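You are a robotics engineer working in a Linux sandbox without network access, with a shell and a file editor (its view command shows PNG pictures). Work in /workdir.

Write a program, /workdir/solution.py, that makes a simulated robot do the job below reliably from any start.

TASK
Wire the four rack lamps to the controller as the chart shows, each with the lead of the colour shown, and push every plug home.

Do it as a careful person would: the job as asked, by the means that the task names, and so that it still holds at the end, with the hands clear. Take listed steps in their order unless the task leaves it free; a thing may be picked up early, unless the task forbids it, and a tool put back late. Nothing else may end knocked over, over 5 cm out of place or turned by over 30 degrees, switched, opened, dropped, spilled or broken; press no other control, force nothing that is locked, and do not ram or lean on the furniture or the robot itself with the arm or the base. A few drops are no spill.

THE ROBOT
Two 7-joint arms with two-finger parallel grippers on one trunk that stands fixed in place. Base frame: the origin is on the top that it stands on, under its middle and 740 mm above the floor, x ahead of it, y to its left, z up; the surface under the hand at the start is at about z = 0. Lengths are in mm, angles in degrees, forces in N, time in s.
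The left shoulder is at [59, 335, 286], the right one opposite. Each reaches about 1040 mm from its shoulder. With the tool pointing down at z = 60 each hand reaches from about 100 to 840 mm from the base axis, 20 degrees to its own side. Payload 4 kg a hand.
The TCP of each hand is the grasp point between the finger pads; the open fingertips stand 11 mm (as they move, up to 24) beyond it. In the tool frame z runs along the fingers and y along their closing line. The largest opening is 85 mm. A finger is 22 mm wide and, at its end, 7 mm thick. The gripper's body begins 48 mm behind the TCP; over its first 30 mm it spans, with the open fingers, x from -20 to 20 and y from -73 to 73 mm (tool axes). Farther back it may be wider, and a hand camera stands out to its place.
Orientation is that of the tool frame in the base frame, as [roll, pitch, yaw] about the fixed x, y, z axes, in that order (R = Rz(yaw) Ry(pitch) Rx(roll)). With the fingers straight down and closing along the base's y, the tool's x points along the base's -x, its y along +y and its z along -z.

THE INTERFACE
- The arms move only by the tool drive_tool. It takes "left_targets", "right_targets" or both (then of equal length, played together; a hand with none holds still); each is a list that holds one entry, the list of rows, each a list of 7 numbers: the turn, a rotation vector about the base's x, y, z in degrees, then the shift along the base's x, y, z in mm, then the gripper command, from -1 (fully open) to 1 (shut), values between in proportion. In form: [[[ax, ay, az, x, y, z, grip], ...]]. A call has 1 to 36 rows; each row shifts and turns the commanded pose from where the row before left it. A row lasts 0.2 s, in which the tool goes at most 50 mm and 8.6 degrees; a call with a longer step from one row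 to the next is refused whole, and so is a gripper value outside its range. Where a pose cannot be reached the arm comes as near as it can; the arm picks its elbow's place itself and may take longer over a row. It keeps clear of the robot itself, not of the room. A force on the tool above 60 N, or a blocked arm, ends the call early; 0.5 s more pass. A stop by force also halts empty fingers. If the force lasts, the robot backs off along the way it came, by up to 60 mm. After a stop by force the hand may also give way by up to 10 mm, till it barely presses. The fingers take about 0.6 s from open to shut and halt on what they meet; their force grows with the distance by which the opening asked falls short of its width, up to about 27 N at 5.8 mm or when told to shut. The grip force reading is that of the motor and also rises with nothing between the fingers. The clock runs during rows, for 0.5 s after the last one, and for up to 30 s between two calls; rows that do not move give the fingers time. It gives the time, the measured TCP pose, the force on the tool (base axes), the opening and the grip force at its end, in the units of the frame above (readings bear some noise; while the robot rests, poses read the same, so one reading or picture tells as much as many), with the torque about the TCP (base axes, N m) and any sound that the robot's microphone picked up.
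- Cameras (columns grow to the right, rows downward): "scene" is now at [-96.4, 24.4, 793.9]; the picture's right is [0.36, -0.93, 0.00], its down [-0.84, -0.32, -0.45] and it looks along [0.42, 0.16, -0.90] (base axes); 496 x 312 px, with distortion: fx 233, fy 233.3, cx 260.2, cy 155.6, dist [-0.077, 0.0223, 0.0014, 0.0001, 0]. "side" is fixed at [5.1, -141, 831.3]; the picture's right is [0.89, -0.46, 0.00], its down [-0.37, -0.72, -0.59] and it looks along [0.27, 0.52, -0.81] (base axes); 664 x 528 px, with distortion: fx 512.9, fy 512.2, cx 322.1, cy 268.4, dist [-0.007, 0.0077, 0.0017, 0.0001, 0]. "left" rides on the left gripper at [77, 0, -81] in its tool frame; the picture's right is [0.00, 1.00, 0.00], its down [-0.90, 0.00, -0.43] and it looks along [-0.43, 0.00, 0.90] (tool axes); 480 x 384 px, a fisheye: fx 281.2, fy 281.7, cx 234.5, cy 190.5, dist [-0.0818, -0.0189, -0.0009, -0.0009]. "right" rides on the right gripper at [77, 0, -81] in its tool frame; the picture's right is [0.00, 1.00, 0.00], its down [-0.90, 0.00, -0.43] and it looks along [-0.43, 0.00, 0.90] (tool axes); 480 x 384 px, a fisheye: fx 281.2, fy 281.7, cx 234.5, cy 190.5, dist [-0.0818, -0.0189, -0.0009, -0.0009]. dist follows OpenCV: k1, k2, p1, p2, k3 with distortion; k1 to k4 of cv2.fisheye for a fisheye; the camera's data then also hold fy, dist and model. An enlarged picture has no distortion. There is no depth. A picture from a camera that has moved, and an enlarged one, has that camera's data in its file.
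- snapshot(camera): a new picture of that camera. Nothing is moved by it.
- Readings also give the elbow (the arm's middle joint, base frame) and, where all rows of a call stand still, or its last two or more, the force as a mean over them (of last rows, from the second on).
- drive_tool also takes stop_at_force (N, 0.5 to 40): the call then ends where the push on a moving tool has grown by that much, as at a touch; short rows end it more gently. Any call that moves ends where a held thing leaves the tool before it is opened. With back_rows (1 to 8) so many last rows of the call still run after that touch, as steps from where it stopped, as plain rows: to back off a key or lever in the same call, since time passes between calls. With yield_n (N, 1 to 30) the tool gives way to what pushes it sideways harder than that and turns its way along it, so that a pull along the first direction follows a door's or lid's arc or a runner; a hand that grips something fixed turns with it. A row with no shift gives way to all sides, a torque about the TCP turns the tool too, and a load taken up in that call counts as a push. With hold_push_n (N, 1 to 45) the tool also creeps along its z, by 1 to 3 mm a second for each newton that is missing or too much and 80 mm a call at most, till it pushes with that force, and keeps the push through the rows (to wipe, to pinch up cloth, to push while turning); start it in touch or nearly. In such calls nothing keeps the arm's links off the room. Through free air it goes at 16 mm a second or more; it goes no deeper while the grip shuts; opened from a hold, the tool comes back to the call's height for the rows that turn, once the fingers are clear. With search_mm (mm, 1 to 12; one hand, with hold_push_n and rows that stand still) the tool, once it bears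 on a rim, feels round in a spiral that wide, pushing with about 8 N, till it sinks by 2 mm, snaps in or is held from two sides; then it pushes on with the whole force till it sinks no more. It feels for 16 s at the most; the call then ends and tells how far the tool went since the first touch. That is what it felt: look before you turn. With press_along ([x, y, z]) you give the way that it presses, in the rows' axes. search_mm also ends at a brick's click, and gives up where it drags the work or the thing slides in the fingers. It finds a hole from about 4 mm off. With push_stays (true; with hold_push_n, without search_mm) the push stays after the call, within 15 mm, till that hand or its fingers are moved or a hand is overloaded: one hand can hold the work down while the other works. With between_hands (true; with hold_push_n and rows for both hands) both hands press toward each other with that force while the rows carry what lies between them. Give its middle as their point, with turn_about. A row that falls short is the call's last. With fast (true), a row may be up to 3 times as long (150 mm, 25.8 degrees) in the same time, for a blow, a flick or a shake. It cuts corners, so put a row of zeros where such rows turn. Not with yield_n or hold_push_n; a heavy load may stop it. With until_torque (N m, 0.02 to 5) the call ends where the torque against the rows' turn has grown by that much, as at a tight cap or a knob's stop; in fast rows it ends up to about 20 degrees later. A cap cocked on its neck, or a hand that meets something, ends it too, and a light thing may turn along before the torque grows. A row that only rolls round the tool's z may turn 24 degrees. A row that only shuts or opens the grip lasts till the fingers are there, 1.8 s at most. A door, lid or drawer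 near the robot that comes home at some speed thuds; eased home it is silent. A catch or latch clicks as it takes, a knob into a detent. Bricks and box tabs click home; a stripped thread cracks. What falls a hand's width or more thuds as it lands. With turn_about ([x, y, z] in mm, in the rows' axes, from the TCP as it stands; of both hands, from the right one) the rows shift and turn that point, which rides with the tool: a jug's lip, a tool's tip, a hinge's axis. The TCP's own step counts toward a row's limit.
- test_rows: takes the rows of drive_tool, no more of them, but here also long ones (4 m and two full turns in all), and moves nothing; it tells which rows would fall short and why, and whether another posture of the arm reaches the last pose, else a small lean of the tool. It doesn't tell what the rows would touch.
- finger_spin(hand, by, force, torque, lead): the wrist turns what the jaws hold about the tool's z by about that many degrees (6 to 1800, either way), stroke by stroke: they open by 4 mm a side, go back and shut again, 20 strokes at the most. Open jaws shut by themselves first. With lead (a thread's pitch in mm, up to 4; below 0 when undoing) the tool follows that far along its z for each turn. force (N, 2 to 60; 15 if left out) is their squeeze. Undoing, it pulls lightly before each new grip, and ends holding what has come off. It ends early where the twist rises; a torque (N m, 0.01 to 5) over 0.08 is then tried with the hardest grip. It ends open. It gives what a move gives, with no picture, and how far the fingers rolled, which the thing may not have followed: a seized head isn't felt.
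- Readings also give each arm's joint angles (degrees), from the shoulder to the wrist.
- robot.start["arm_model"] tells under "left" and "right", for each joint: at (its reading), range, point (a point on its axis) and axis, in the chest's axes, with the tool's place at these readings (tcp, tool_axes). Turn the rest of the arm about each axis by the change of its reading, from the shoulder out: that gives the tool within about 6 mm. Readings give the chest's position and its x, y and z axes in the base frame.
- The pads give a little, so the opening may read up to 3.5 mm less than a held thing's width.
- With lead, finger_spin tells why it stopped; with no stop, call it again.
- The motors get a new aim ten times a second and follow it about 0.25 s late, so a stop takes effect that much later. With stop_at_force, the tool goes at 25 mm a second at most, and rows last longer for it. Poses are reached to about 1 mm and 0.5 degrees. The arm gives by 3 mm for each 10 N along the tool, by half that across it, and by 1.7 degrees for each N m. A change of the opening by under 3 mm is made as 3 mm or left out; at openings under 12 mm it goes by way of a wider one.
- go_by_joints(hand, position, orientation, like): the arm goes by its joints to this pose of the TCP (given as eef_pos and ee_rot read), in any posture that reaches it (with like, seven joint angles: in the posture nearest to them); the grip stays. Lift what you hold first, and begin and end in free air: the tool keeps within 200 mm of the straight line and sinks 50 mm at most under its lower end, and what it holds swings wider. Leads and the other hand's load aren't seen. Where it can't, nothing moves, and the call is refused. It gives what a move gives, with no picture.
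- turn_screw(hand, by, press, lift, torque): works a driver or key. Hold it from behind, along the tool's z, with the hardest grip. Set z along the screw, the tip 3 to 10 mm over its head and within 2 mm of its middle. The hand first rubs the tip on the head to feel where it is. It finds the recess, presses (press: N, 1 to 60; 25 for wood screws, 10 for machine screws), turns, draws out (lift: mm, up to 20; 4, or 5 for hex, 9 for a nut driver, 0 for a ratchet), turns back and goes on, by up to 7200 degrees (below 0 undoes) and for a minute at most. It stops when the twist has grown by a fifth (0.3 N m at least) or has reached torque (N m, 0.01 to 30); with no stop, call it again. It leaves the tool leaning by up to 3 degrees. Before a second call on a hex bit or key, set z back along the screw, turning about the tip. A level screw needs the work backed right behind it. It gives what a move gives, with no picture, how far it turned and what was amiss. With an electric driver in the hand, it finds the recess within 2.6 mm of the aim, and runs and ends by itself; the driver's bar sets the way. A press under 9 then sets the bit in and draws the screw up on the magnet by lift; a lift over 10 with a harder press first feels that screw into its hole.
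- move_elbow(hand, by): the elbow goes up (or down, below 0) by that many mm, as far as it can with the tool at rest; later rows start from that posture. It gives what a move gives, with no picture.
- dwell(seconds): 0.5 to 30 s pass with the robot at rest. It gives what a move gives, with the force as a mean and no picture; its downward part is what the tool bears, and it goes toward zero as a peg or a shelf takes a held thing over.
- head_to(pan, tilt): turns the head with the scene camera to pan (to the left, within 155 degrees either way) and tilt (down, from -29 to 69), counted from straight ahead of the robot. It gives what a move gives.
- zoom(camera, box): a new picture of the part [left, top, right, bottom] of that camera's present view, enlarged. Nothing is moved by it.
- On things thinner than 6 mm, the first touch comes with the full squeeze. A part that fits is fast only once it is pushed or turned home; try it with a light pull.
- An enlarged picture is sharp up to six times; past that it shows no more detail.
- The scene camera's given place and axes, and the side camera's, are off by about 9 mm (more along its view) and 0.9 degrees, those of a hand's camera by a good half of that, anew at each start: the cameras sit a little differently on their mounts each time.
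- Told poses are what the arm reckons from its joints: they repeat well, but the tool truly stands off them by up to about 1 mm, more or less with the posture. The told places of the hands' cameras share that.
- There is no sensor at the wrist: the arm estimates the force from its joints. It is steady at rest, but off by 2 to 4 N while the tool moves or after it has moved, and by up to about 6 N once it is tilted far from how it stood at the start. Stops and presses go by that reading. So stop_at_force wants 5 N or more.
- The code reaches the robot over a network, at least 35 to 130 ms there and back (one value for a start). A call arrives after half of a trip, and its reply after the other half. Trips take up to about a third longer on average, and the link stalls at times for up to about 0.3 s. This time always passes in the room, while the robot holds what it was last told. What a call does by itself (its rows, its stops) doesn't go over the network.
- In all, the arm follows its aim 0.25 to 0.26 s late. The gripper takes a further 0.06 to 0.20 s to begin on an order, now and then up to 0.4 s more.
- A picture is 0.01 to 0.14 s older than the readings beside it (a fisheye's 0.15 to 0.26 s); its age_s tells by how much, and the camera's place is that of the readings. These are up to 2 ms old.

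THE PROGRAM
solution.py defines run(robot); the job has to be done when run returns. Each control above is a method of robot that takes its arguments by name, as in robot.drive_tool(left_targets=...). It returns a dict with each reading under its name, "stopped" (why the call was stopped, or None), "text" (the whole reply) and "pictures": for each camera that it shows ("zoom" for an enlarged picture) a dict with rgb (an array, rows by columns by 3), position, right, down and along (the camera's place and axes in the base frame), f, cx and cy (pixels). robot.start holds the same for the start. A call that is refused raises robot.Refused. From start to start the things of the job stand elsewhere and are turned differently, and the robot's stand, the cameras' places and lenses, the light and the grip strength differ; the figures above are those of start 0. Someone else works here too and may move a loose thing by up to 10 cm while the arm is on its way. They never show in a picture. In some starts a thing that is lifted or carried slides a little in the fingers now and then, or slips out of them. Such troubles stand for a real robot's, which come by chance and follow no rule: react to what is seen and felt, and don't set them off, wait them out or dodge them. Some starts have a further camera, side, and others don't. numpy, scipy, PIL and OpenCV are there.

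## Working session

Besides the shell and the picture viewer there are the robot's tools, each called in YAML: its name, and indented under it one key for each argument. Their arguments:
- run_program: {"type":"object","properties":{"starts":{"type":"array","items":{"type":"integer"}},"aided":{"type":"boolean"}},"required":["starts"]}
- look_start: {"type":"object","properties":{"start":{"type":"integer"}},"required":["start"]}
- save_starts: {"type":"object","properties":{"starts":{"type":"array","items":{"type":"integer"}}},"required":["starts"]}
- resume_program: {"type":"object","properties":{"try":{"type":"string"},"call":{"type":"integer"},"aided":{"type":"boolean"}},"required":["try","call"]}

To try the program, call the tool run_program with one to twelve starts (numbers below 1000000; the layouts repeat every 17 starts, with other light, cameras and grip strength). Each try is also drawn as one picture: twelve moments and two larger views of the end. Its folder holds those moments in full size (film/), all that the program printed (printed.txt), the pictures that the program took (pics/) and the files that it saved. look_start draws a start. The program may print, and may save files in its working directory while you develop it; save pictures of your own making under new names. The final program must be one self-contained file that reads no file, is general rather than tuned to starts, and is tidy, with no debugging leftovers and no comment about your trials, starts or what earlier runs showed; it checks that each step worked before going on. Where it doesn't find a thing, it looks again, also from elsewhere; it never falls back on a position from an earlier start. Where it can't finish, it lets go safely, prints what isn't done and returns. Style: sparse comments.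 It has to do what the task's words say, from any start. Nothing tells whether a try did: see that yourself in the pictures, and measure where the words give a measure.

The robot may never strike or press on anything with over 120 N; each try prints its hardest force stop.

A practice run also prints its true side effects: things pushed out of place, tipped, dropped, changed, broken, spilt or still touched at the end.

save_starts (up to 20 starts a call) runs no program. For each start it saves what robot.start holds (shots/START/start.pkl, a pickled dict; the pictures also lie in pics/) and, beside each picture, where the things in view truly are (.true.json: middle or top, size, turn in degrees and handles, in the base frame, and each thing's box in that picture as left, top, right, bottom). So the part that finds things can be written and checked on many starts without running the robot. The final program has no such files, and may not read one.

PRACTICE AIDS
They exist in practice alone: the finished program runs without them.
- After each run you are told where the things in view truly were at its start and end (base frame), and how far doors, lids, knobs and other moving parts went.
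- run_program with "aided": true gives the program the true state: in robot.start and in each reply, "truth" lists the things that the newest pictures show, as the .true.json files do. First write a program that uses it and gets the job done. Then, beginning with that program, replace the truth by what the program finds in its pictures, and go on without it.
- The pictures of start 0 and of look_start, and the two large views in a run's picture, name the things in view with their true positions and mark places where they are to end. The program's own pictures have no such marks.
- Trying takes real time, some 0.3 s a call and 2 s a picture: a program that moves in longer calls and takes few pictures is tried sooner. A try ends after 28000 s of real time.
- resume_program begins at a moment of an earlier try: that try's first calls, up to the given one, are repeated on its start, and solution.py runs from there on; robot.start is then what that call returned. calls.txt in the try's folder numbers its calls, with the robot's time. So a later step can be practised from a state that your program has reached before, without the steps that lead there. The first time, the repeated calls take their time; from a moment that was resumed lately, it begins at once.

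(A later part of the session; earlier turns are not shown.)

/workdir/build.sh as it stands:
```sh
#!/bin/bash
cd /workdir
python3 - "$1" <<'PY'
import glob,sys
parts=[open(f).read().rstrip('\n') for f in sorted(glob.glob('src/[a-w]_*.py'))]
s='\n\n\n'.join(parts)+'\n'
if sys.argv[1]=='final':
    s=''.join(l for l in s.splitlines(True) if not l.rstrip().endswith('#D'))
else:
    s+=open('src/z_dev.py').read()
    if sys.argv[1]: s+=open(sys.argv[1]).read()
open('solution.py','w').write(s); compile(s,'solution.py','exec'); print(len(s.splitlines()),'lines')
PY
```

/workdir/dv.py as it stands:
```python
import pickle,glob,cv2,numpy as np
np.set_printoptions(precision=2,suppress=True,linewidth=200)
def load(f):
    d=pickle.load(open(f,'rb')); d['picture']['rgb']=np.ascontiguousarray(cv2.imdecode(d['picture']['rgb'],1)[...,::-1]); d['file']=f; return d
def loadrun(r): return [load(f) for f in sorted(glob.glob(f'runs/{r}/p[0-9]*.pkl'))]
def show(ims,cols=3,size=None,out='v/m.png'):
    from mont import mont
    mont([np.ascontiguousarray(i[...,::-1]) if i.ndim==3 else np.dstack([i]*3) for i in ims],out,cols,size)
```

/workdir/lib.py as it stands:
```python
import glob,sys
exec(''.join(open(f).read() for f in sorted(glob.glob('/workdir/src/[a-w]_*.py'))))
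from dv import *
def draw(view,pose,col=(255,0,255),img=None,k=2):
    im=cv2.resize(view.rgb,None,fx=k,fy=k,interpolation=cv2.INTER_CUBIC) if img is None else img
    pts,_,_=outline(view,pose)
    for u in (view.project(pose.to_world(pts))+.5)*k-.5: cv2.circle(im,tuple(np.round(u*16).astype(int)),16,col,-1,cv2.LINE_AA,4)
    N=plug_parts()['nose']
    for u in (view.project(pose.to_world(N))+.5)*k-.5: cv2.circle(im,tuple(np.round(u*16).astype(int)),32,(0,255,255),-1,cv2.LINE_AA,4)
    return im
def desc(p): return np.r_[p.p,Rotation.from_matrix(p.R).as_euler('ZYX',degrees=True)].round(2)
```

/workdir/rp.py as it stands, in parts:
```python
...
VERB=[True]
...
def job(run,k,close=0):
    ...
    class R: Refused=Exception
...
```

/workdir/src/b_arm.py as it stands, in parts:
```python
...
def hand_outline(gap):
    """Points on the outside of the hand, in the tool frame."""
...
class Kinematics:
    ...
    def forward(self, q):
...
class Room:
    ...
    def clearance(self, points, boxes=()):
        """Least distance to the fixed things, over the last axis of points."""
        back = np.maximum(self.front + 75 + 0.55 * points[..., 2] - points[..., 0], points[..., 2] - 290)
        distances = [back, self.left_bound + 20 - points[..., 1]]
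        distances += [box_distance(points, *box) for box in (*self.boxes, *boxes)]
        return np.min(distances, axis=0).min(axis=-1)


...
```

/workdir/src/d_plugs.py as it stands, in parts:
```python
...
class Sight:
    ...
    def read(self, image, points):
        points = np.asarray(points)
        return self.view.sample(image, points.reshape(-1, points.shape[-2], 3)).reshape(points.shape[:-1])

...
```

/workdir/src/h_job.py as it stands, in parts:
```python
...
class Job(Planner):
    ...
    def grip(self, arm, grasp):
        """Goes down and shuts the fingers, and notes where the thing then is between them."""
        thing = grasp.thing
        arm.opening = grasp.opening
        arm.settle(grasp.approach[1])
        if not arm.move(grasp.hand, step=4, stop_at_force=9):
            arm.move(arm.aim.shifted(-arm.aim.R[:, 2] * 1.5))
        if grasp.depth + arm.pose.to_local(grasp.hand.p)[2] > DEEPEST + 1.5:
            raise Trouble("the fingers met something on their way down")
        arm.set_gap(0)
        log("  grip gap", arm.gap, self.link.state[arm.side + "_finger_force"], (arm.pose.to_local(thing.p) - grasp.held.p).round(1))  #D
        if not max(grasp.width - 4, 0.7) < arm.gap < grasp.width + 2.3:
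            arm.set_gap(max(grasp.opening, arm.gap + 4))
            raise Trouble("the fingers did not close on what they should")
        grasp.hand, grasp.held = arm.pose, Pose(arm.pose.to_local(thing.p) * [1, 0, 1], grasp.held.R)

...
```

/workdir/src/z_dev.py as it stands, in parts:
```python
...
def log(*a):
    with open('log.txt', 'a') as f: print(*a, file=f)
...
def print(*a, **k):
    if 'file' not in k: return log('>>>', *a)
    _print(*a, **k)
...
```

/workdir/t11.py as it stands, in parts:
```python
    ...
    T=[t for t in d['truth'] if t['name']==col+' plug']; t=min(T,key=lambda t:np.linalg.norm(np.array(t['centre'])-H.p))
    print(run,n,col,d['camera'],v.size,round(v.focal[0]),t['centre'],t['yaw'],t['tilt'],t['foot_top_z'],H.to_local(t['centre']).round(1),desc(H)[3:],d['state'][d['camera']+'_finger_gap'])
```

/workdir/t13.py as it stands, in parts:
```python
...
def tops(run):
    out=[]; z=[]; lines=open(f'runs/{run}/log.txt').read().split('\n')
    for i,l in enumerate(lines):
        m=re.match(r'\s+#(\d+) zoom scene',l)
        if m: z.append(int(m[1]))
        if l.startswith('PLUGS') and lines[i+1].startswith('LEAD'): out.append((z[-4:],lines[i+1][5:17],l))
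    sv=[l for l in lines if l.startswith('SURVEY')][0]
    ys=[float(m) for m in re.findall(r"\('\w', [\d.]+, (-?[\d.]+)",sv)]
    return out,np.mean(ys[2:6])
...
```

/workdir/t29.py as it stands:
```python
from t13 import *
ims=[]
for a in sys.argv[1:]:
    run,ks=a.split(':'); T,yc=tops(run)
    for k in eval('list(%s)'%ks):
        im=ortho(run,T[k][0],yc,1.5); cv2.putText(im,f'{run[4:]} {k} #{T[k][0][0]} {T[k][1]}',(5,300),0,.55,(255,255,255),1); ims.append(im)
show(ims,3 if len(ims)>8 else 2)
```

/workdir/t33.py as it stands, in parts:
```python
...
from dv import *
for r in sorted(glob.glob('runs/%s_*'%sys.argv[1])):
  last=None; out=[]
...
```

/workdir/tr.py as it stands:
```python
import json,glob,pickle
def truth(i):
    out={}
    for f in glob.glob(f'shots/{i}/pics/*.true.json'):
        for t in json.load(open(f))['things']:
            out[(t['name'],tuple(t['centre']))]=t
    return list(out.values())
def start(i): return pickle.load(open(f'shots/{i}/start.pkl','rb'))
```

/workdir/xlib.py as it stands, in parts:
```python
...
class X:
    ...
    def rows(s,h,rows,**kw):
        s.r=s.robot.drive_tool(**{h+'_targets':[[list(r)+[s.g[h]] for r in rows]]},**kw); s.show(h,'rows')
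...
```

```bash
cd /workdir; grep -n "#6[12][0-9] " runs/016_start15/log.txt | cut -c1-200 | sed -n 7,22p; python3 - <<'E'
import glob,sys
from dv import *
for f in sorted(glob.glob('runs/016_start15/p[0-9]*.pkl')):
    n=int(f[-7:-4])
    if 540<n<640:
        d=load(f); c=[t['centre'] for t in d['truth'] or [] if 'chart' in t['name']]
        if c: print(n,c,end='; ')
E
grep -n "#5[5-9][0-9] [dg]" runs/016_start15/log.txt | cut -c1-170 | tail -22
```

```text
884:      #616 zoom scene (312, 496) 848
885:      #617 zoom scene (312, 496) 852
886:      #618 zoom scene (312, 496) 732
887:      #619 zoom scene (312, 496) 736
890:      #620 go l t=1382 [391.0, -67.1, 190.0] [-180, 8, 180] F [1.7, -0.3, -1.6] g 30.8 q [52, 31, -3, 88, 10, 57, 121] 
891:      #621 dr l t=1384 [390.4, -66.9, 104.1] [180, 8, -180] F [1.5, -0.5, -0.5] g 30.8 q [53, 37, -1, 94, 10, 44, 119] 
892:      #622 dr l t=1385 [391.7, -67.2, 96.1] [180, 8, -180] F [0.6, -0.2, -0.3] g 30.8 q [53, 38, -1, 94, 11, 43, 118] 
893:      #623 dr l t=1386 [392.7, -66.6, 96.4] [180, 8, -180] F [0.7, -0.4, -0.5] g 30.8 q [53, 38, -1, 94, 11, 43, 119] 
894:      #624 dr l t=1388 [397.6, -66.7, 64.2] [180, 8, -180] F [1.4, -0.8, -1.0] g 30.8 q [53, 42, -1, 95, 11, 39, 118] 
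895:      #625 dr l t=1390 [397.5, -67.1, 64.4] [180, 8, -180] F [1.4, -0.6, -0.8] g 15.2 q [53, 42, -1, 95, 11, 39, 118] 
897:      #626 dr l t=1392 [362.1, -67.1, 65.1] [180, 8, -180] F [1.4, -0.1, -1.1] g 14.8 q [56, 40, -1, 99, 12, 37, 114] !! ['heard: pop']
898:      #627 dr l t=1393 [359.9, -66.7, 82.4] [180, 8, -180] F [0.8, -0.5, -1.4] g 14.8 q [57, 38, 0, 99, 11, 39, 115] 
899:      #628 dr l t=1396 [320.4, -116.7, 95.2] [-180, 0, -180] F [1.1, 0.1, -1.4] g 14.8 q [56, 41, -6, 88, 5, 51, 116] 
900:      #629 dr l t=1400 [318.1, -116.6, 27.7] [-180, 8, -180] F [1.6, 0.7, 0.8] g 14.8 q [65, 45, 1, 96, 11, 35, 107] 
548 [[613.0, 48.0, 133.0]]; 568 [[613.0, 48.0, 133.0]]; 576 [[613.0, 48.0, 133.0]]; 589 [[613.0, 48.0, 133.0]]; 633 [[583.0, -320.0, 133.0]]; 636 [[583.0, -320.0, 133.0]]; 639 [[583.0, -320.0, 133.0]]; 804:      #567 dr l t=1320 [254.5, -18.7, 95.0] [180, 6, 140] F [1.6, -1.3, -0.7] g 24.0 q [36, 32, -37, 117, -142, -36, -59] 
808:      #569 dr l t=1322 [242.2, -26.4, 63.7] [166, 7, 140] F [2.2, -1.8, -1.2] g 20.0 q [57, 38, -26, 113, -133, -46, -77] 
809:      #570 dr l t=1323 [241.0, -25.4, 63.4] [166, 7, 140] F [1.9, -1.9, -1.1] g 20.0 q [57, 38, -26, 114, -133, -46, -77] 
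810:      #571 dr l t=1326 [248.7, -22.1, 33.1] [166, 7, 140] F [0.6, -1.1, 0.0] g 20.0 q [58, 42, -23, 115, -129, -41, -81] 
811:      #572 dr l t=1327 [248.7, -22.0, 33.0] [166, 8, 140] F [0.6, -1.2, 0.0] g 15.6 q [58, 42, -23, 115, -128, -40, -81] 
813:      #573 dr l t=1328 [243.7, -22.6, 50.3] [166, 8, 140] F [1.1, -0.1, -0.2] g 15.2 q [57, 39, -25, 115, -131, -43, -79] 
814:      #574 dr l t=1336 [373.5, -65.9, 66.5] [-180, 12, -180] F [-0.3, 0.3, -0.9] g 14.8 q [46, 41, -18, 101, -144, -39, -88] 
815:      #575 dr l t=1338 [376.9, -65.5, 66.4] [-180, 12, -180] F [0.1, 0.3, -1.3] g 14.8 q [46, 41, -18, 100, -144, -39, -87] 
819:      #577 dr l t=1339 [386.8, -65.3, 69.0] [-180, 9, -180] F [-0.2, -1.3, -0.6] g 14.8 q [42, 42, -21, 97, -147, -42, -82] 
820:      #578 dr l t=1340 [387.0, -66.2, 69.1] [180, 9, 180] F [0.1, -1.2, -0.8] g 14.8 q [42, 42, -21, 97, -147, -42, -82] 
821:      #579 dr l t=1342 [392.2, -66.9, 69.2] [180, 9, 180] F [-2.1, -0.6, 0.7] g 14.8 q [41, 43, -21, 96, -147, -43, -81] 
823:      #580 dr l t=1343 [394.8, -66.4, 69.5] [180, 9, 180] F [-3.0, -0.7, 1.4] g 14.8 q [41, 43, -21, 96, -147, -43, -80] 
825:      #581 dr l t=1345 [396.8, -66.4, 69.5] [-180, 8, 180] F [-4.3, -0.1, 0.2] g 14.8 q [40, 43, -22, 95, -147, -44, -79] 
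827:      #582 dr l t=1347 [398.4, -66.6, 69.9] [180, 8, 180] F [-9.7, -0.7, -0.3] g 14.8 q [40, 44, -22, 94, -148, -44, -79] 
829:      #583 dr l t=1348 [402.5, -66.5, 70.1] [180, 8, 180] F [-9.6, -1.5, 0.4] g 14.8 q [39, 44, -23, 94, -148, -44, -78] !! ['heard: snap']
831:      #584 dr l t=1349 [402.7, -66.6, 70.3] [180, 8, 180] F [-15.8, -0.4, 2.2] g 14.8 q [39, 44, -23, 93, -148, -45, -78] 
833:      #585 dr l t=1350 [402.8, -66.6, 70.4] [180, 7, 179] F [-18.5, -0.1, 1.1] g 14.8 q [38, 44, -23, 93, -148, -46, -77] 
835:      #586 dr l t=1352 [402.3, -66.6, 69.9] [180, 8, 180] F [-2.3, -1.4, -2.3] g 14.8 q [39, 44, -22, 94, -147, -44, -79] 
836:      #587 dr l t=1353 [403.1, -66.1, 71.0] [180, 9, 180] F [0.3, -0.9, -0.4] g 30.8 q [40, 43, -22, 95, -147, -44, -80] 
837:      #588 dr l t=1354 [397.0, -65.7, 110.7] [180, 9, 180] F [0.4, 0.1, -0.1] g 30.8 q [39, 40, -24, 94, -149, -49, -78] 
840:      #590 dr l t=1356 [396.9, -66.2, 190.9] [-180, 9, 180] F [0.6, -1.1, -0.9] g 30.8 q [36, 34, -28, 87, -153, -60, -73] 
841:      #591 dr l t=1361 [460.0, 431.0, 389.8] [180, 0, 60] F [0.5, 0.7, -0.2] g 30.8 q [-59, 37, -90, 74, -142, -102, 99] 
```

```bash
cd /workdir; cat > t34.py <<'E'
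from rp import *
VERB[0]=False
J=job('016_start15',0); a=J.arms[0]
q0=np.array([-59, 37, -90, 74, -142, -102, 99.]); q1=np.array([52, 31, -3, 88, 10, 57, 121.])
way=q0+np.linspace(0,1,17)[:,None]*(q1-q0); p,R,j,_=a.kinematics.forward(way)
pts=np.einsum("nij,kj->nki", R, hand_outline(31)) + p[:, None]
for k in range(17): print(p[k].round(),R[k][:,2].round(2),'wrist',j[k,5].round(),'elbow',j[k,3].round(),'clear %.0f'%J.room.clearance(pts[k]),'maxx %.0f minz %.0f'%(pts[k][:,0].max(),pts[k][:,2].min()))
E
python3 t34.py; grep -E "^6(19|20|21)|^59[01]" runs/016_start15/calls.txt | cut -c1-300; grep -h " go " runs/016_*/log.txt | wc -l
```

```text
[465. 432. 389.] [ 0.01 -0.01 -1.  ] wrist [461. 434. 699.] elbow [178. 549. 626.] clear 59 maxx 533 minz 365
[539. 434. 378.] [ 0.18  0.12 -0.98] wrist [483. 398. 680.] elbow [203. 531. 627.] clear 69 maxx 596 minz 350
[611. 427. 381.] [ 0.36  0.22 -0.91] wrist [499. 360. 661.] elbow [225. 510. 629.] clear 67 maxx 656 minz 352
[679. 405. 396.] [ 0.54  0.27 -0.8 ] wrist [511. 321. 643.] elbow [244. 487. 630.] clear 77 maxx 712 minz 367
[737. 362. 421.] [ 0.71  0.26 -0.66] wrist [518. 283. 625.] elbow [260. 462. 632.] clear 104 maxx 770 minz 394
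[781. 299. 449.] [ 0.84  0.18 -0.51] wrist [521. 244. 608.] elbow [273. 436. 633.] clear 136 maxx 811 minz 426
[805. 218. 473.] [ 0.92  0.04 -0.38] wrist [519. 206. 591.] elbow [282. 408. 635.] clear 162 maxx 832 minz 452
[807. 124. 488.] [ 0.95 -0.15 -0.28] wrist [514. 170. 576.] elbow [288. 380. 636.] clear 169 maxx 837 minz 459
[786.  27. 488.] [ 0.91 -0.35 -0.24] wrist [505. 134. 561.] elbow [291. 351. 637.] clear 162 maxx 818 minz 452
[743. -65. 471.] [ 0.81 -0.54 -0.25] wrist [493. 101. 548.] elbow [290. 323. 639.] clear 143 maxx 777 minz 433
[ 683. -140.  438.] [ 0.66 -0.68 -0.32] wrist [478.  70. 536.] elbow [285. 295. 640.] clear 108 maxx 718 minz 398
[ 615. -191.  390.] [ 0.5  -0.75 -0.44] wrist [461.  41. 526.] elbow [278. 269. 641.] clear 73 maxx 648 minz 356
[ 545. -214.  335.] [ 0.33 -0.74 -0.59] wrist [442.  14. 516.] elbow [267. 243. 642.] clear 105 maxx 579 minz 300
[ 483. -208.  279.] [ 0.2  -0.64 -0.74] wrist [420. -10. 509.] elbow [253. 220. 643.] clear 116 maxx 524 minz 245
[ 435. -176.  232.] [ 0.12 -0.47 -0.88] wrist [398. -32. 503.] elbow [237. 198. 644.] clear 71 maxx 483 minz 199
[ 405. -126.  199.] [ 0.1  -0.24 -0.96] wrist [373. -51. 498.] elbow [218. 179. 646.] clear 60 maxx 456 minz 170
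[392. -66. 188.] [ 0.14  0.01 -0.99] wrist [348. -68. 495.] elbow [198. 163. 647.] clear 82 maxx 439 minz 163
590 1356.1 s drive_tool
591 1361.3 s drive_tool
619 1371.9 s zoom
620 1381.8 s go_by_joints
621 1383.6 s drive_tool
134
```

```bash
cd /workdir; cat > t35.py <<'E'
from rp import *
VERB[0]=False
J=job('016_start15',0); A={a.side[0]:a for a in J.arms}; rows=[]
for r in sorted(glob.glob('runs/01[56]_*')):
    T={int(l.split()[0]):float(l.split()[1]) for l in open(r+'/calls.txt') if l[0].isdigit()}
    last={}
    for l in open(r+'/log.txt'):
        m=re.match(r'\s+#(\d+) (dr|go) (\w) t=\d+ (\[[^]]*\]).* q (\[[^]]*\])(.*)',l)
        if not m: continue
        n=int(m[1]); q=np.array(eval(m[5]),float)
        if m[2]=='go' and m[3] in last:
            q0=last[m[3]]; p=A[m[3]].kinematics.forward(q0+np.linspace(0,1,25)[:,None]*(q-q0))[0]
            d=p[-1]-p[0]; t=np.clip((p-p[0])@d/max(d@d,1),0,1); dev=np.linalg.norm(p-p[0]-t[:,None]*d,axis=1).max()
            rows.append((np.abs(q-q0).max(),T[n]-T[n-1],dev,min(p[0,2],p[-1,2])-p[:,2].min(),min(p[0,2],p[-1,2]),m[6].strip()[:60]))
        last[m[3]]=q
R=np.array([r[:5] for r in rows]); print(len(R))
for lo,hi in ((0,50),(50,100),(100,150),(150,200),(200,300),(300,900)):
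    m=(R[:,2]>=lo)&(R[:,2]<hi)
    if m.any(): print(lo,hi,m.sum(),'low ends',(R[m,4]<300).sum(),'time-maxjoint/57',np.percentile(R[m,1]-R[m,0]/57,[0,25,50,75,100]).round(1),'sink',R[m,3].max().round())
print({r[5] for r in rows})
E
python3 t35.py
```

```text
216
0 50 74 low ends 74 time-maxjoint/57 [ 1.1  2.5  3.2  5.9 14.2] sink 26.0
50 100 36 low ends 36 time-maxjoint/57 [ 2.6  5.5  6.4  8.4 12.9] sink 0.0
100 150 26 low ends 26 time-maxjoint/57 [ 2.5  6.1  7.   8.  17.4] sink 0.0
150 200 7 low ends 7 time-maxjoint/57 [ 4.   5.5  7.8 15.3 16.1] sink 0.0
200 300 11 low ends 11 time-maxjoint/57 [5.2 5.4 6.  6.4 8.2] sink 0.0
300 900 62 low ends 59 time-maxjoint/57 [ 5.5  7.5  8.6 10.5 17.4] sink 7.0
{'', "!! ['heard: thud']"}
```

```bash
cd /workdir; for r in runs/016_start{11,13,3}; do echo $r; grep -B5 thud $r/log.txt | cut -c1-160 | sed 's/ q \[[^]]*\]//'; done | head -48
```

```text
runs/016_start11
      #327 dr l t=706 [321.5, -115.1, 42.9] [180, 0, 60] F [-0.1, -0.5, -0.3] g 2.7 
      #328 dr l t=716 [124.6, -81.6, 82.3] [180, 0, 1] F [1.3, -1.2, -0.6] g 2.7 
      #329 dr l t=719 [124.5, -81.4, 27.5] [180, 0, 1] F [-0.6, -1.4, -0.2] g 2.7 
      #330 dr l t=720 [124.7, -81.2, 27.2] [180, 0, 1] F [-0.7, -2.0, -0.4] g 20.0 
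      #331 dr l t=722 [124.7, -81.4, 191.0] [180, 0, 1] F [2.7, -0.1, -1.6] g 20.0 
      #332 dr l t=728 [461.1, 435.0, 390.6] [-180, 0, 150] F [0.7, -0.5, -2.1] g 20.0 !! ['heard: thud']
runs/016_start13
      #305 dr r t=653 [274.1, -126.8, 41.3] [-180, 0, -88] F [-0.2, 1.5, -2.6] g 3.2 
      #306 dr r t=660 [146.9, -87.1, 79.1] [180, 0, -68] F [1.2, -0.3, -1.8] g 3.2 
      #307 dr r t=662 [162.8, -80.7, 42.1] [118, 0, -68] F [-1.1, 0.8, -6.8] g 3.2 
      #308 dr r t=664 [162.7, -80.8, 42.0] [118, 0, -68] F [-0.6, 1.0, -7.1] g 20.4 
      #309 dr r t=666 [203.7, -64.7, 189.1] [118, 0, -68] F [-0.1, 1.0, -7.0] g 20.4 
      #310 dr r t=670 [460.2, -429.7, 389.3] [180, 0, -120] F [-0.2, 0.8, -0.7] g 20.0 !! ['heard: thud']
runs/016_start3
      #451 dr r t=1009 [112.0, -56.3, 41.2] [-180, 0, 72] F [-0.9, -0.8, -1.1] g 3.2 
      #452 dr r t=1012 [127.7, -73.4, 80.3] [-180, 0, 112] F [-0.9, -1.7, -1.3] g 3.2 
      #453 dr r t=1014 [144.1, -66.6, 42.1] [-118, 0, 112] F [0.0, -2.0, 1.0] g 3.2 
      #454 dr r t=1016 [144.5, -66.8, 41.8] [-118, 0, 112] F [-0.5, -1.8, 2.0] g 20.4 
      #455 dr r t=1018 [185.1, -49.9, 189.9] [-118, 0, 112] F [-0.2, -1.6, 0.3] g 20.4 
      #456 dr r t=1022 [461.2, -430.0, 388.6] [-180, 0, 30] F [0.7, -0.7, 1.0] g 20.4 !! ['heard: thud']
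--
      #496 dr r t=1113 [324.3, -254.9, 42.5] [-180, 0, 157] F [-0.5, -1.7, 0.3] g 2.8 
      #497 dr r t=1118 [276.3, -197.5, 77.3] [-180, 0, 157] F [0.9, -2.2, 0.2] g 2.8 
      #498 dr r t=1120 [282.6, -181.9, 43.4] [-118, 0, 157] F [1.7, -2.5, 1.3] g 2.8 
      #499 dr r t=1122 [282.6, -182.0, 43.0] [-118, 0, 157] F [2.0, -3.1, 1.2] g 20.0 
      #500 dr r t=1123 [299.7, -141.7, 190.0] [-118, 0, 157] F [0.7, -2.5, 0.4] g 20.0 
      #501 dr r t=1127 [460.7, -431.4, 390.5] [-180, 0, 120] F [-1.5, 0.0, 1.9] g 20.0 !! ['heard: thud']
--
      #564 dr l t=1257 [305.3, -270.2, 41.7] [-180, 0, 163] F [1.0, -1.9, -2.2] g 2.8 
      #565 dr l t=1263 [259.5, -200.1, 77.1] [-180, 0, 163] F [-0.2, -2.9, 0.0] g 2.8 
      #566 dr l t=1265 [263.5, -184.9, 42.7] [-118, 0, 163] F [2.5, -4.0, -1.1] g 2.8 
      #567 dr l t=1266 [263.5, -184.9, 42.3] [-118, 0, 163] F [3.2, -3.7, -0.9] g 20.0 
      #568 dr l t=1268 [276.3, -142.6, 189.2] [-118, 0, 163] F [2.9, -4.4, -5.0] g 20.0 
      #569 go l t=1277 [460.4, 429.8, 389.8] [-180, 0, -180] F [1.6, -1.7, -1.1] g 20.0 !! ['heard: thud']
```

```bash
cd /workdir; cat > t36.py <<'E'
from dv import *
import glob,re,sys,numpy as np
for r in sorted(glob.glob('runs/%s_*'%sys.argv[1])):
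    L=open(r+'/log.txt').read().split('\n'); plan=None; pend=None; seq=[]
    for l in L:
        if l.startswith('PLAN'): plan=l
        if 'grip gap' in l and plan and ' hoist' in plan: pend=plan; plan=None; seq=[]
        m=re.match(r'\s+#(\d+) dr \w t=\d+ (\[[^]]*\]) (\[[^]]*\]).* g ([\d.]+)',l)
        if m and pend and float(m[4])<10: seq.append((eval(m[2]),eval(m[3])))
        m=re.match(r'\s+#(\d+) zoom scene',l)
        if m and pend:
            c=pend.split()[1]; T=[t for t in load(r+'/p%03d.pkl'%(int(m[1])+3))['truth'] if t['name'].startswith(c+' plug')]
            if len(seq)>3:
                d=np.subtract(seq[-1][0],seq[-3][0]); rel=(np.degrees(np.arctan2(d[1],d[0]))-seq[-1][1][2]+90)%180-90
                print(r[5:],c[0],'behind',re.search(r'behind (\d+)',pend)[1],'rel %.0f'%rel,'turn %.0f'%((seq[-1][1][2]-seq[0][1][2]+180)%360-180),[(t['centre'][2],t['tilt'],t['foot_top_z'][1]) for t in T])
            pend=None
E
python3 t36.py '01[456]'
```

```text
014_start0 y behind 260 rel 36 turn 0 [(7.0, 90, 14.0), (7.0, 90, 14.0)]
014_start0 g behind 233 rel -0 turn 0 [(7.0, 90, 14.0), (7.0, 90, 14.0)]
014_start12 y behind 180 rel 78 turn -20 [(10.0, 79, 22.0), (8.0, 87, 16.0)]
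014_start12 g behind 272 rel 19 turn 0 [(7.0, 90, 14.0), (7.0, 90, 14.0)]
014_start4 y behind 276 rel -50 turn 0 [(7.0, 90, 14.0), (17.0, 55, 38.0)]
014_start4 g behind 293 rel 63 turn 0 [(7.0, 89, 15.0), (8.0, 86, 17.0)]
014_start8 r behind 229 rel 58 turn 20 [(7.0, 90, 14.0), (7.0, 90, 14.0)]
014_start8 y behind 261 rel -52 turn 20 [(9.0, 79, 21.0), (10.0, 75, 24.0)]
014_start8 g behind 296 rel -87 turn 0 [(9.0, 83, 19.0), (10.0, 75, 24.0)]
015_start1 y behind 235 rel 40 turn 20 [(7.0, 90, 14.0), (7.0, 90, 14.0)]
015_start1 g behind 267 rel 51 turn -20 [(7.0, 89, 15.0), (8.0, 86, 17.0)]
015_start10 y behind 264 rel 32 turn -20 [(8.0, 86, 17.0), (7.0, 90, 14.0)]
015_start10 g behind 297 rel -84 turn 0 [(7.0, 90, 14.0), (10.0, 76, 23.0)]
015_start2 y behind 281 rel 45 turn 20 [(7.0, 90, 14.0), (7.0, 90, 14.0)]
015_start3 r behind 260 rel 15 turn 0 [(7.0, 90, 14.0), (7.0, 90, 14.0)]
015_start3 y behind 279 rel -37 turn 0 [(7.0, 90, 14.0), (7.0, 90, 14.0)]
015_start3 g behind 276 rel -69 turn 20 [(7.0, 90, 14.0), (8.0, 84, 18.0)]
015_start5 b behind 234 rel -8 turn 20 [(7.0, 90, 14.0), (7.0, 90, 14.0)]
015_start5 y behind 222 rel 67 turn -20 [(7.0, 88, 15.0), (7.0, 90, 14.0)]
015_start5 g behind 194 rel -12 turn -40 [(7.0, 90, 14.0), (11.0, 80, 24.0)]
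015_start6 r behind 289 rel 76 turn 20 [(7.0, 90, 14.0), (7.0, 90, 14.0)]
015_start7 y behind 272 rel -58 turn 0 [(7.0, 90, 14.0), (8.0, 87, 16.0)]
015_start7 g behind 275 rel 27 turn 20 [(7.0, 89, 15.0), (7.0, 90, 14.0)]
015_start7 g behind 132 rel -72 turn 0 [(15.0, 68, 32.0), (10.0, 89, 20.0)]
015_start9 r behind 281 rel 51 turn -20 [(7.0, 90, 14.0), (7.0, 90, 14.0)]
015_start9 y behind 243 rel 38 turn 20 [(8.0, 88, 16.0), (8.0, 85, 17.0)]
015_start9 g behind 249 rel 18 turn 0 [(7.0, 90, 14.0), (7.0, 90, 14.0)]
016_start11 y behind 274 rel -35 turn 0 [(7.0, 90, 14.0), (7.0, 90, 14.0)]
016_start11 g behind 236 rel 21 turn 0 [(7.0, 90, 14.0), (7.0, 90, 14.0)]
016_start13 r behind 267 rel 4 turn -20 [(8.0, 90, 15.0), (8.0, 90, 15.0)]
016_start13 y behind 251 rel -2 turn 0 [(8.0, 90, 15.0), (8.0, 90, 15.0)]
016_start13 g behind 265 rel 29 turn 0 [(10.0, 78, 22.0), (9.0, 83, 19.0)]
016_start14 g behind 277 rel 57 turn 20 [(8.0, 90, 15.0), (8.0, 90, 15.0)]
016_start14 y behind 284 rel -56 turn -20 [(7.0, 90, 14.0), (8.0, 86, 17.0)]
016_start15 b behind 242 rel -12 turn 20 [(7.0, 90, 14.0), (7.0, 90, 14.0)]
016_start15 g behind 283 rel 76 turn 0 [(8.0, 87, 16.0), (7.0, 90, 14.0)]
016_start15 y behind 273 rel -21 turn 20 [(8.0, 84, 18.0), (7.0, 90, 14.0)]
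016_start15 g behind 173 rel 14 turn 40 [(10.0, 90, 20.0), (12.0, 77, 26.0)]
016_start15 g behind 182 rel 33 turn -40 [(11.0, 86, 22.0), (8.0, 87, 17.0)]
016_start16 b behind 283 rel -45 turn -40 [(7.0, 90, 14.0), (7.0, 90, 14.0)]
016_start16 y behind 289 rel 71 turn 20 [(7.0, 90, 14.0), (7.0, 90, 14.0)]
016_start16 g behind 267 rel -54 turn -40 [(10.0, 75, 24.0), (16.0, 60, 35.0)]
016_start3 r behind 276 rel 31 turn 0 [(7.0, 90, 14.0), (7.0, 90, 14.0)]
016_start3 y behind 285 rel -55 turn 0 [(7.0, 90, 14.0), (9.0, 79, 21.0)]
016_start3 g behind 285 rel 79 turn -1 [(8.0, 90, 15.0), (10.0, 90, 20.0)]
016_start6 r behind 288 rel 83 turn -20 [(7.0, 90, 14.0), (10.0, 77, 23.0)]
016_start6 g behind 289 rel -72 turn 0 [(7.0, 90, 14.0), (17.0, 59, 38.0)]
016_start7 y behind 275 rel -68 turn 20 [(7.0, 90, 14.0), (7.0, 90, 14.0)]
016_start7 g behind 297 rel -76 turn -20 [(10.0, 75, 24.0), (16.0, 60, 35.0)]
016_start9 r behind 284 rel 85 turn 140 [(10.0, 75, 24.0), (7.0, 90, 14.0)]
016_start9 g behind 200 rel -2 turn -2 [(15.0, 63, 34.0), (7.0, 90, 14.0)]
016_start9 y behind 241 rel 42 turn 20 [(10.0, 86, 21.0), (10.0, 78, 22.0)]
```

```bash
cd /workdir; cat > x9.py <<'E'

def run(robot):
    for c in ('left','right'):
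        cv2.imwrite(c+'.png',robot.snapshot(camera=c)['pictures'][c]['rgb'][...,::-1])
    p=robot.snapshot(camera='scene')['pictures']['scene']; cv2.imwrite('scene.png',p['rgb'][...,::-1])
E
./build.sh x9.py; head -3 runs/016_start3/calls.txt; python3 t29.py '016_start3:range(9,21)'
```

```text
2068 lines
1 4.0 s drive_tool
2 18.4 s go_by_joints
3 19.8 s drive_tool
```

View /workdir/v/m.png

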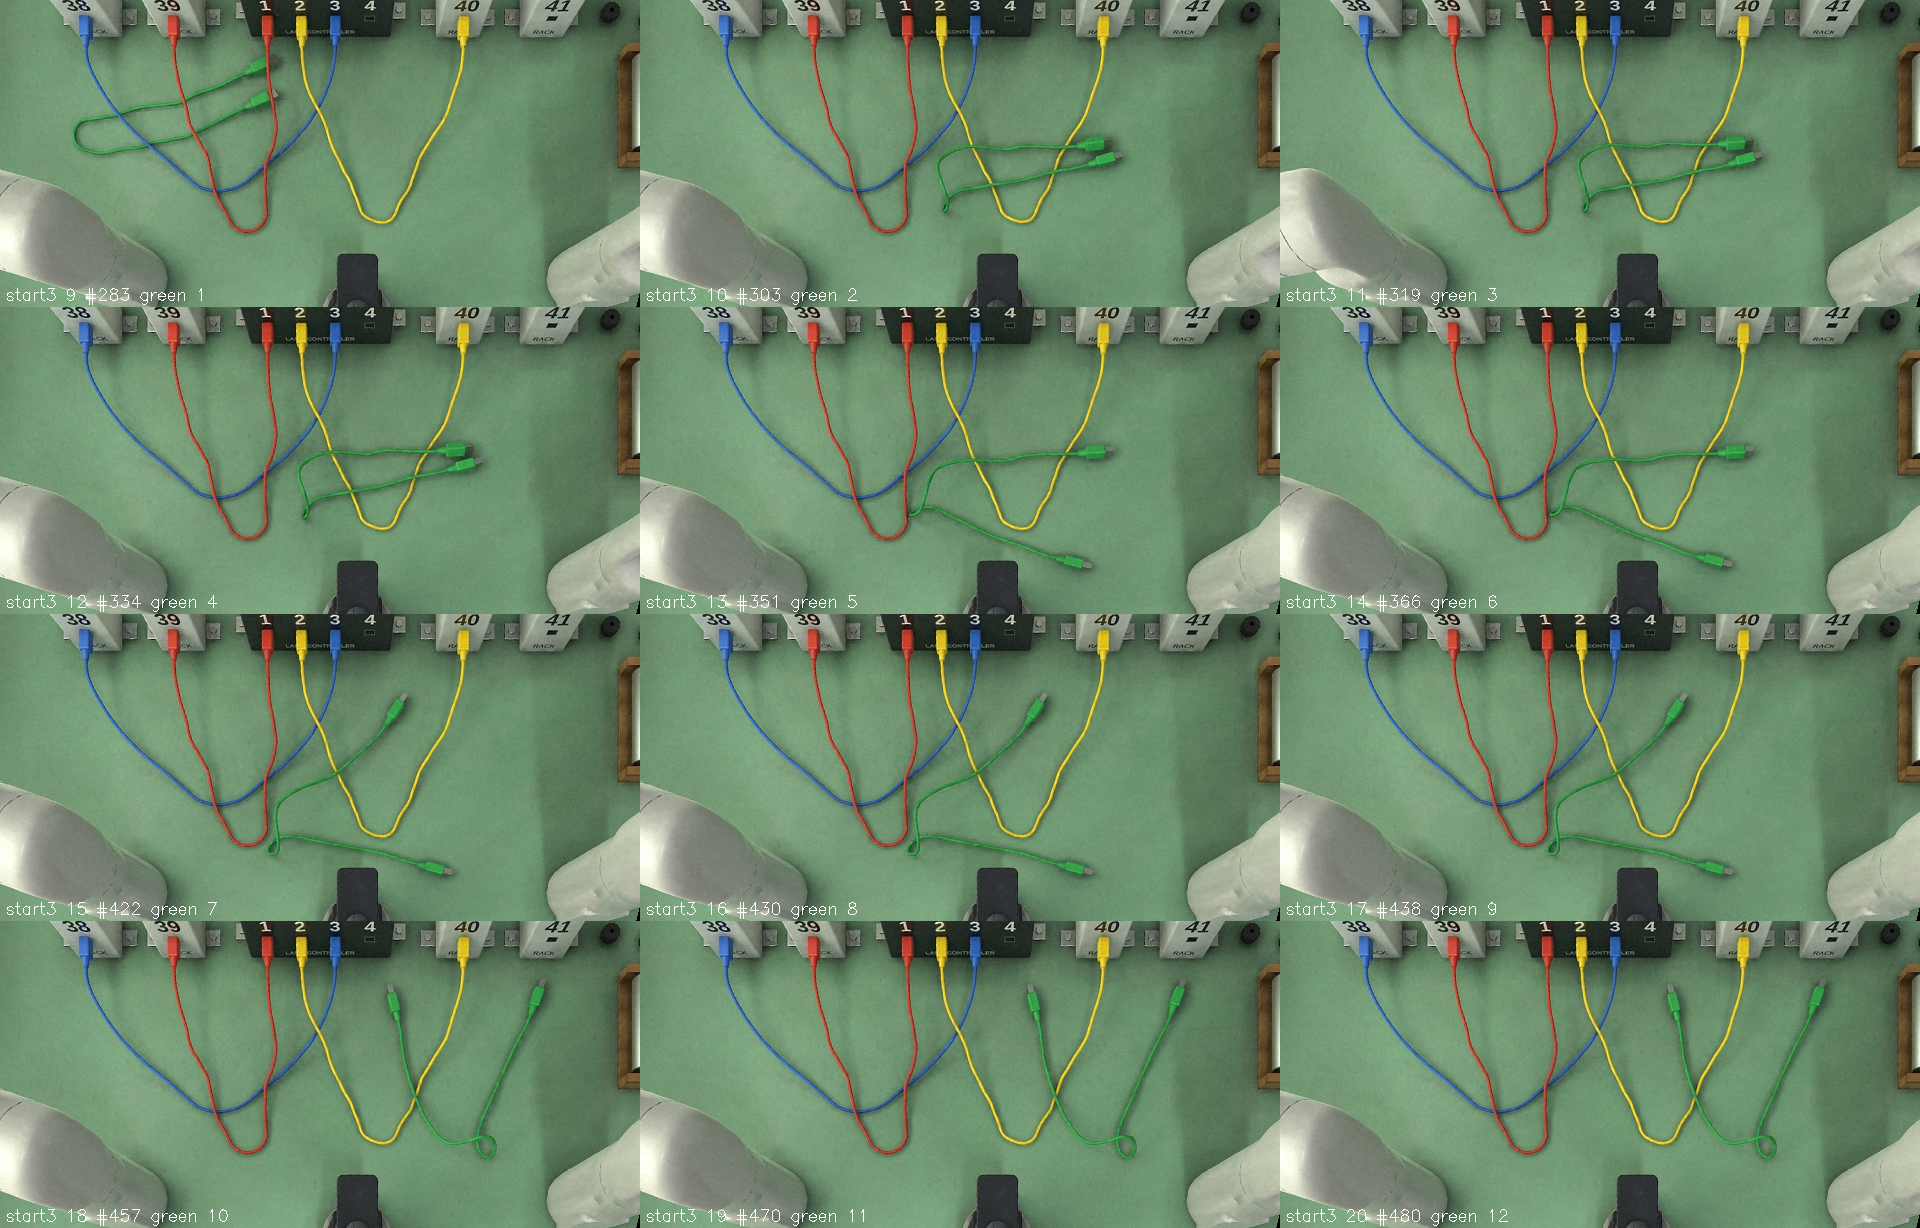

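resume_program:
  try: "016_start11"
  call: 331

```text
start 11: the program ran to its end; ended at 722 s after 3 calls; force stops 0; side effects: green lead is still touched; picture: runs/017_start11/film.png
truly, at the start (base frame, mm): red lead middle [117.0, -107.0, 3.0]; red plug middle [182.0, 44.0, 7.0], turned -31.0 degrees; red plug middle [218.0, 23.0, 7.0], turned -31.0 degrees; yellow lead middle [233.0, 324.0, 3.0]; yellow plug middle [197.0, 164.0, 7.0], turned 175.0 degrees; yellow plug middle [238.0, 160.0, 7.0], turned 175.0 degrees; blue lead middle [383.0, -190.0, 3.0]; blue plug middle [315.0, -50.0, 7.0], turned 34.0 degrees; blue plug middle [350.0, -26.0, 7.0], turned 34.0 degrees; green lead middle [377.0, 393.0, 3.0]; green plug middle [375.0, 256.0, 7.0], turned 146.0 degrees; green plug middle [409.0, 232.0, 7.0], turned 146.0 degrees; wiring chart middle [617.0, 135.0, 133.0], turned -93.0 degrees; thumb nut middle [453.0, -324.0, 8.0], turned 0.0 degrees; steel roller middle [311.0, -365.0, 26.0], turned -90.0 degrees
truly, at the end (base frame, mm): red lead middle [250.0, 246.0, 17.0]; red plug middle [407.0, 310.0, 45.0], turned -90.0 degrees; red plug middle [407.0, 177.0, 45.0], turned -91.0 degrees; yellow lead middle [258.0, 22.0, 21.0]; yellow plug middle [408.0, -100.0, 45.0], turned -90.0 degrees; yellow plug middle [407.0, 129.0, 45.0], turned -90.0 degrees; blue lead middle [275.0, 263.0, 23.0]; blue plug middle [407.0, 435.0, 45.0], turned -89.0 degrees; blue plug middle [407.0, 81.0, 45.0], turned -91.0 degrees; green lead middle [179.0, -188.0, 66.0]; green plug middle [407.0, -225.0, 45.0], turned -90.0 degrees; green plug middle [170.0, -71.0, 139.0], turned -117.0 degrees; steel roller middle [311.0, -365.0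, 26.0], turned -90.0 degrees; thumb nut middle [453.0, -438.0, 8.0], turned 0.0 degrees; thumb nut middle [443.0, -381.0, 8.0], turned 0.0 degrees; thumb nut middle [443.0, -495.0, 8.0], turned 0.0 degrees
```

```bash
cd /workdir; python3 - <<'E'
from dv import *
import cv2
show([cv2.imread('runs/017_start11/%s.png'%c)[...,::-1] for c in ('left','scene')],2,600)
E
grep -B22 "#331 " runs/016_start11/log.txt | grep -E "PLAN|grip" | cut -c1-200
```

```text
PLAN green move left cost 14.2 2.0 behind 74 held [ 0.  0. 22.] open 20 [ 328. -122.   24.   60.    0.  180.] [198. -80.   4.   1.   0.   0.]
PLAN green move left cost 9.3 2.0 behind 74 held [ 0.  0. 22.] open 20 [ 323. -116.   24.   60.    0.  180.] [198. -80.   4.   1.   0.   0.]
  grip gap 3.2 44.6 [-0.1  0.6  0.5]
```

View /workdir/v/m.png

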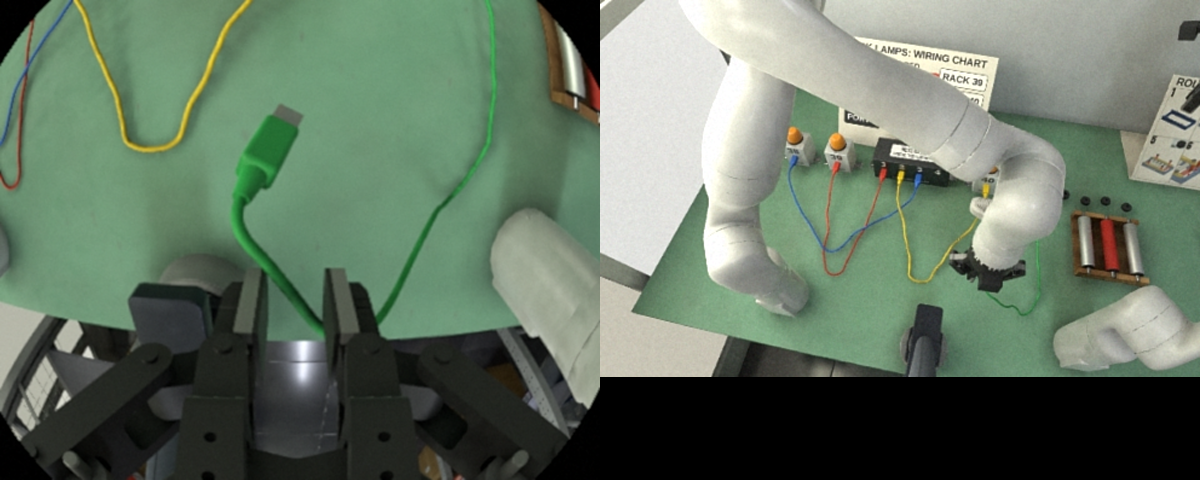

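```bash
cd /workdir; python3 - <<'E'
from t13 import *
T,yc=tops('016_start15'); print([(k,t[1]) for k,t in enumerate(T)])
E
python3 t29.py '016_start15:[6,7,8,12,13,15,18,22,23,24,30,31]'
```

```text
[(0, 'red 1'), (1, 'red 1'), (2, 'blue 1'), (3, 'blue 2'), (4, 'blue 1'), (5, 'blue 2'), (6, 'green 1'), (7, 'yellow 1'), (8, 'yellow 2'), (9, 'yellow 3'), (10, 'yellow 4'), (11, 'yellow 1'), (12, 'yellow 2'), (13, 'green 2'), (14, 'green 3'), (15, 'green 4'), (16, 'green 1'), (17, 'green 2'), (18, 'green 3'), (19, 'green 4'), (20, 'green 5'), (21, 'green 6'), (22, 'green 7'), (23, 'green 1'), (24, 'green 2'), (25, 'green 1'), (26, 'green 2'), (27, 'green 3'), (28, 'green 4'), (29, 'green 5'), (30, 'green 6'), (31, 'green 7'), (32, 'green 1'), (33, 'green 2'), (34, 'green 3'), (35, 'green 4'), (36, 'green 5')]
```

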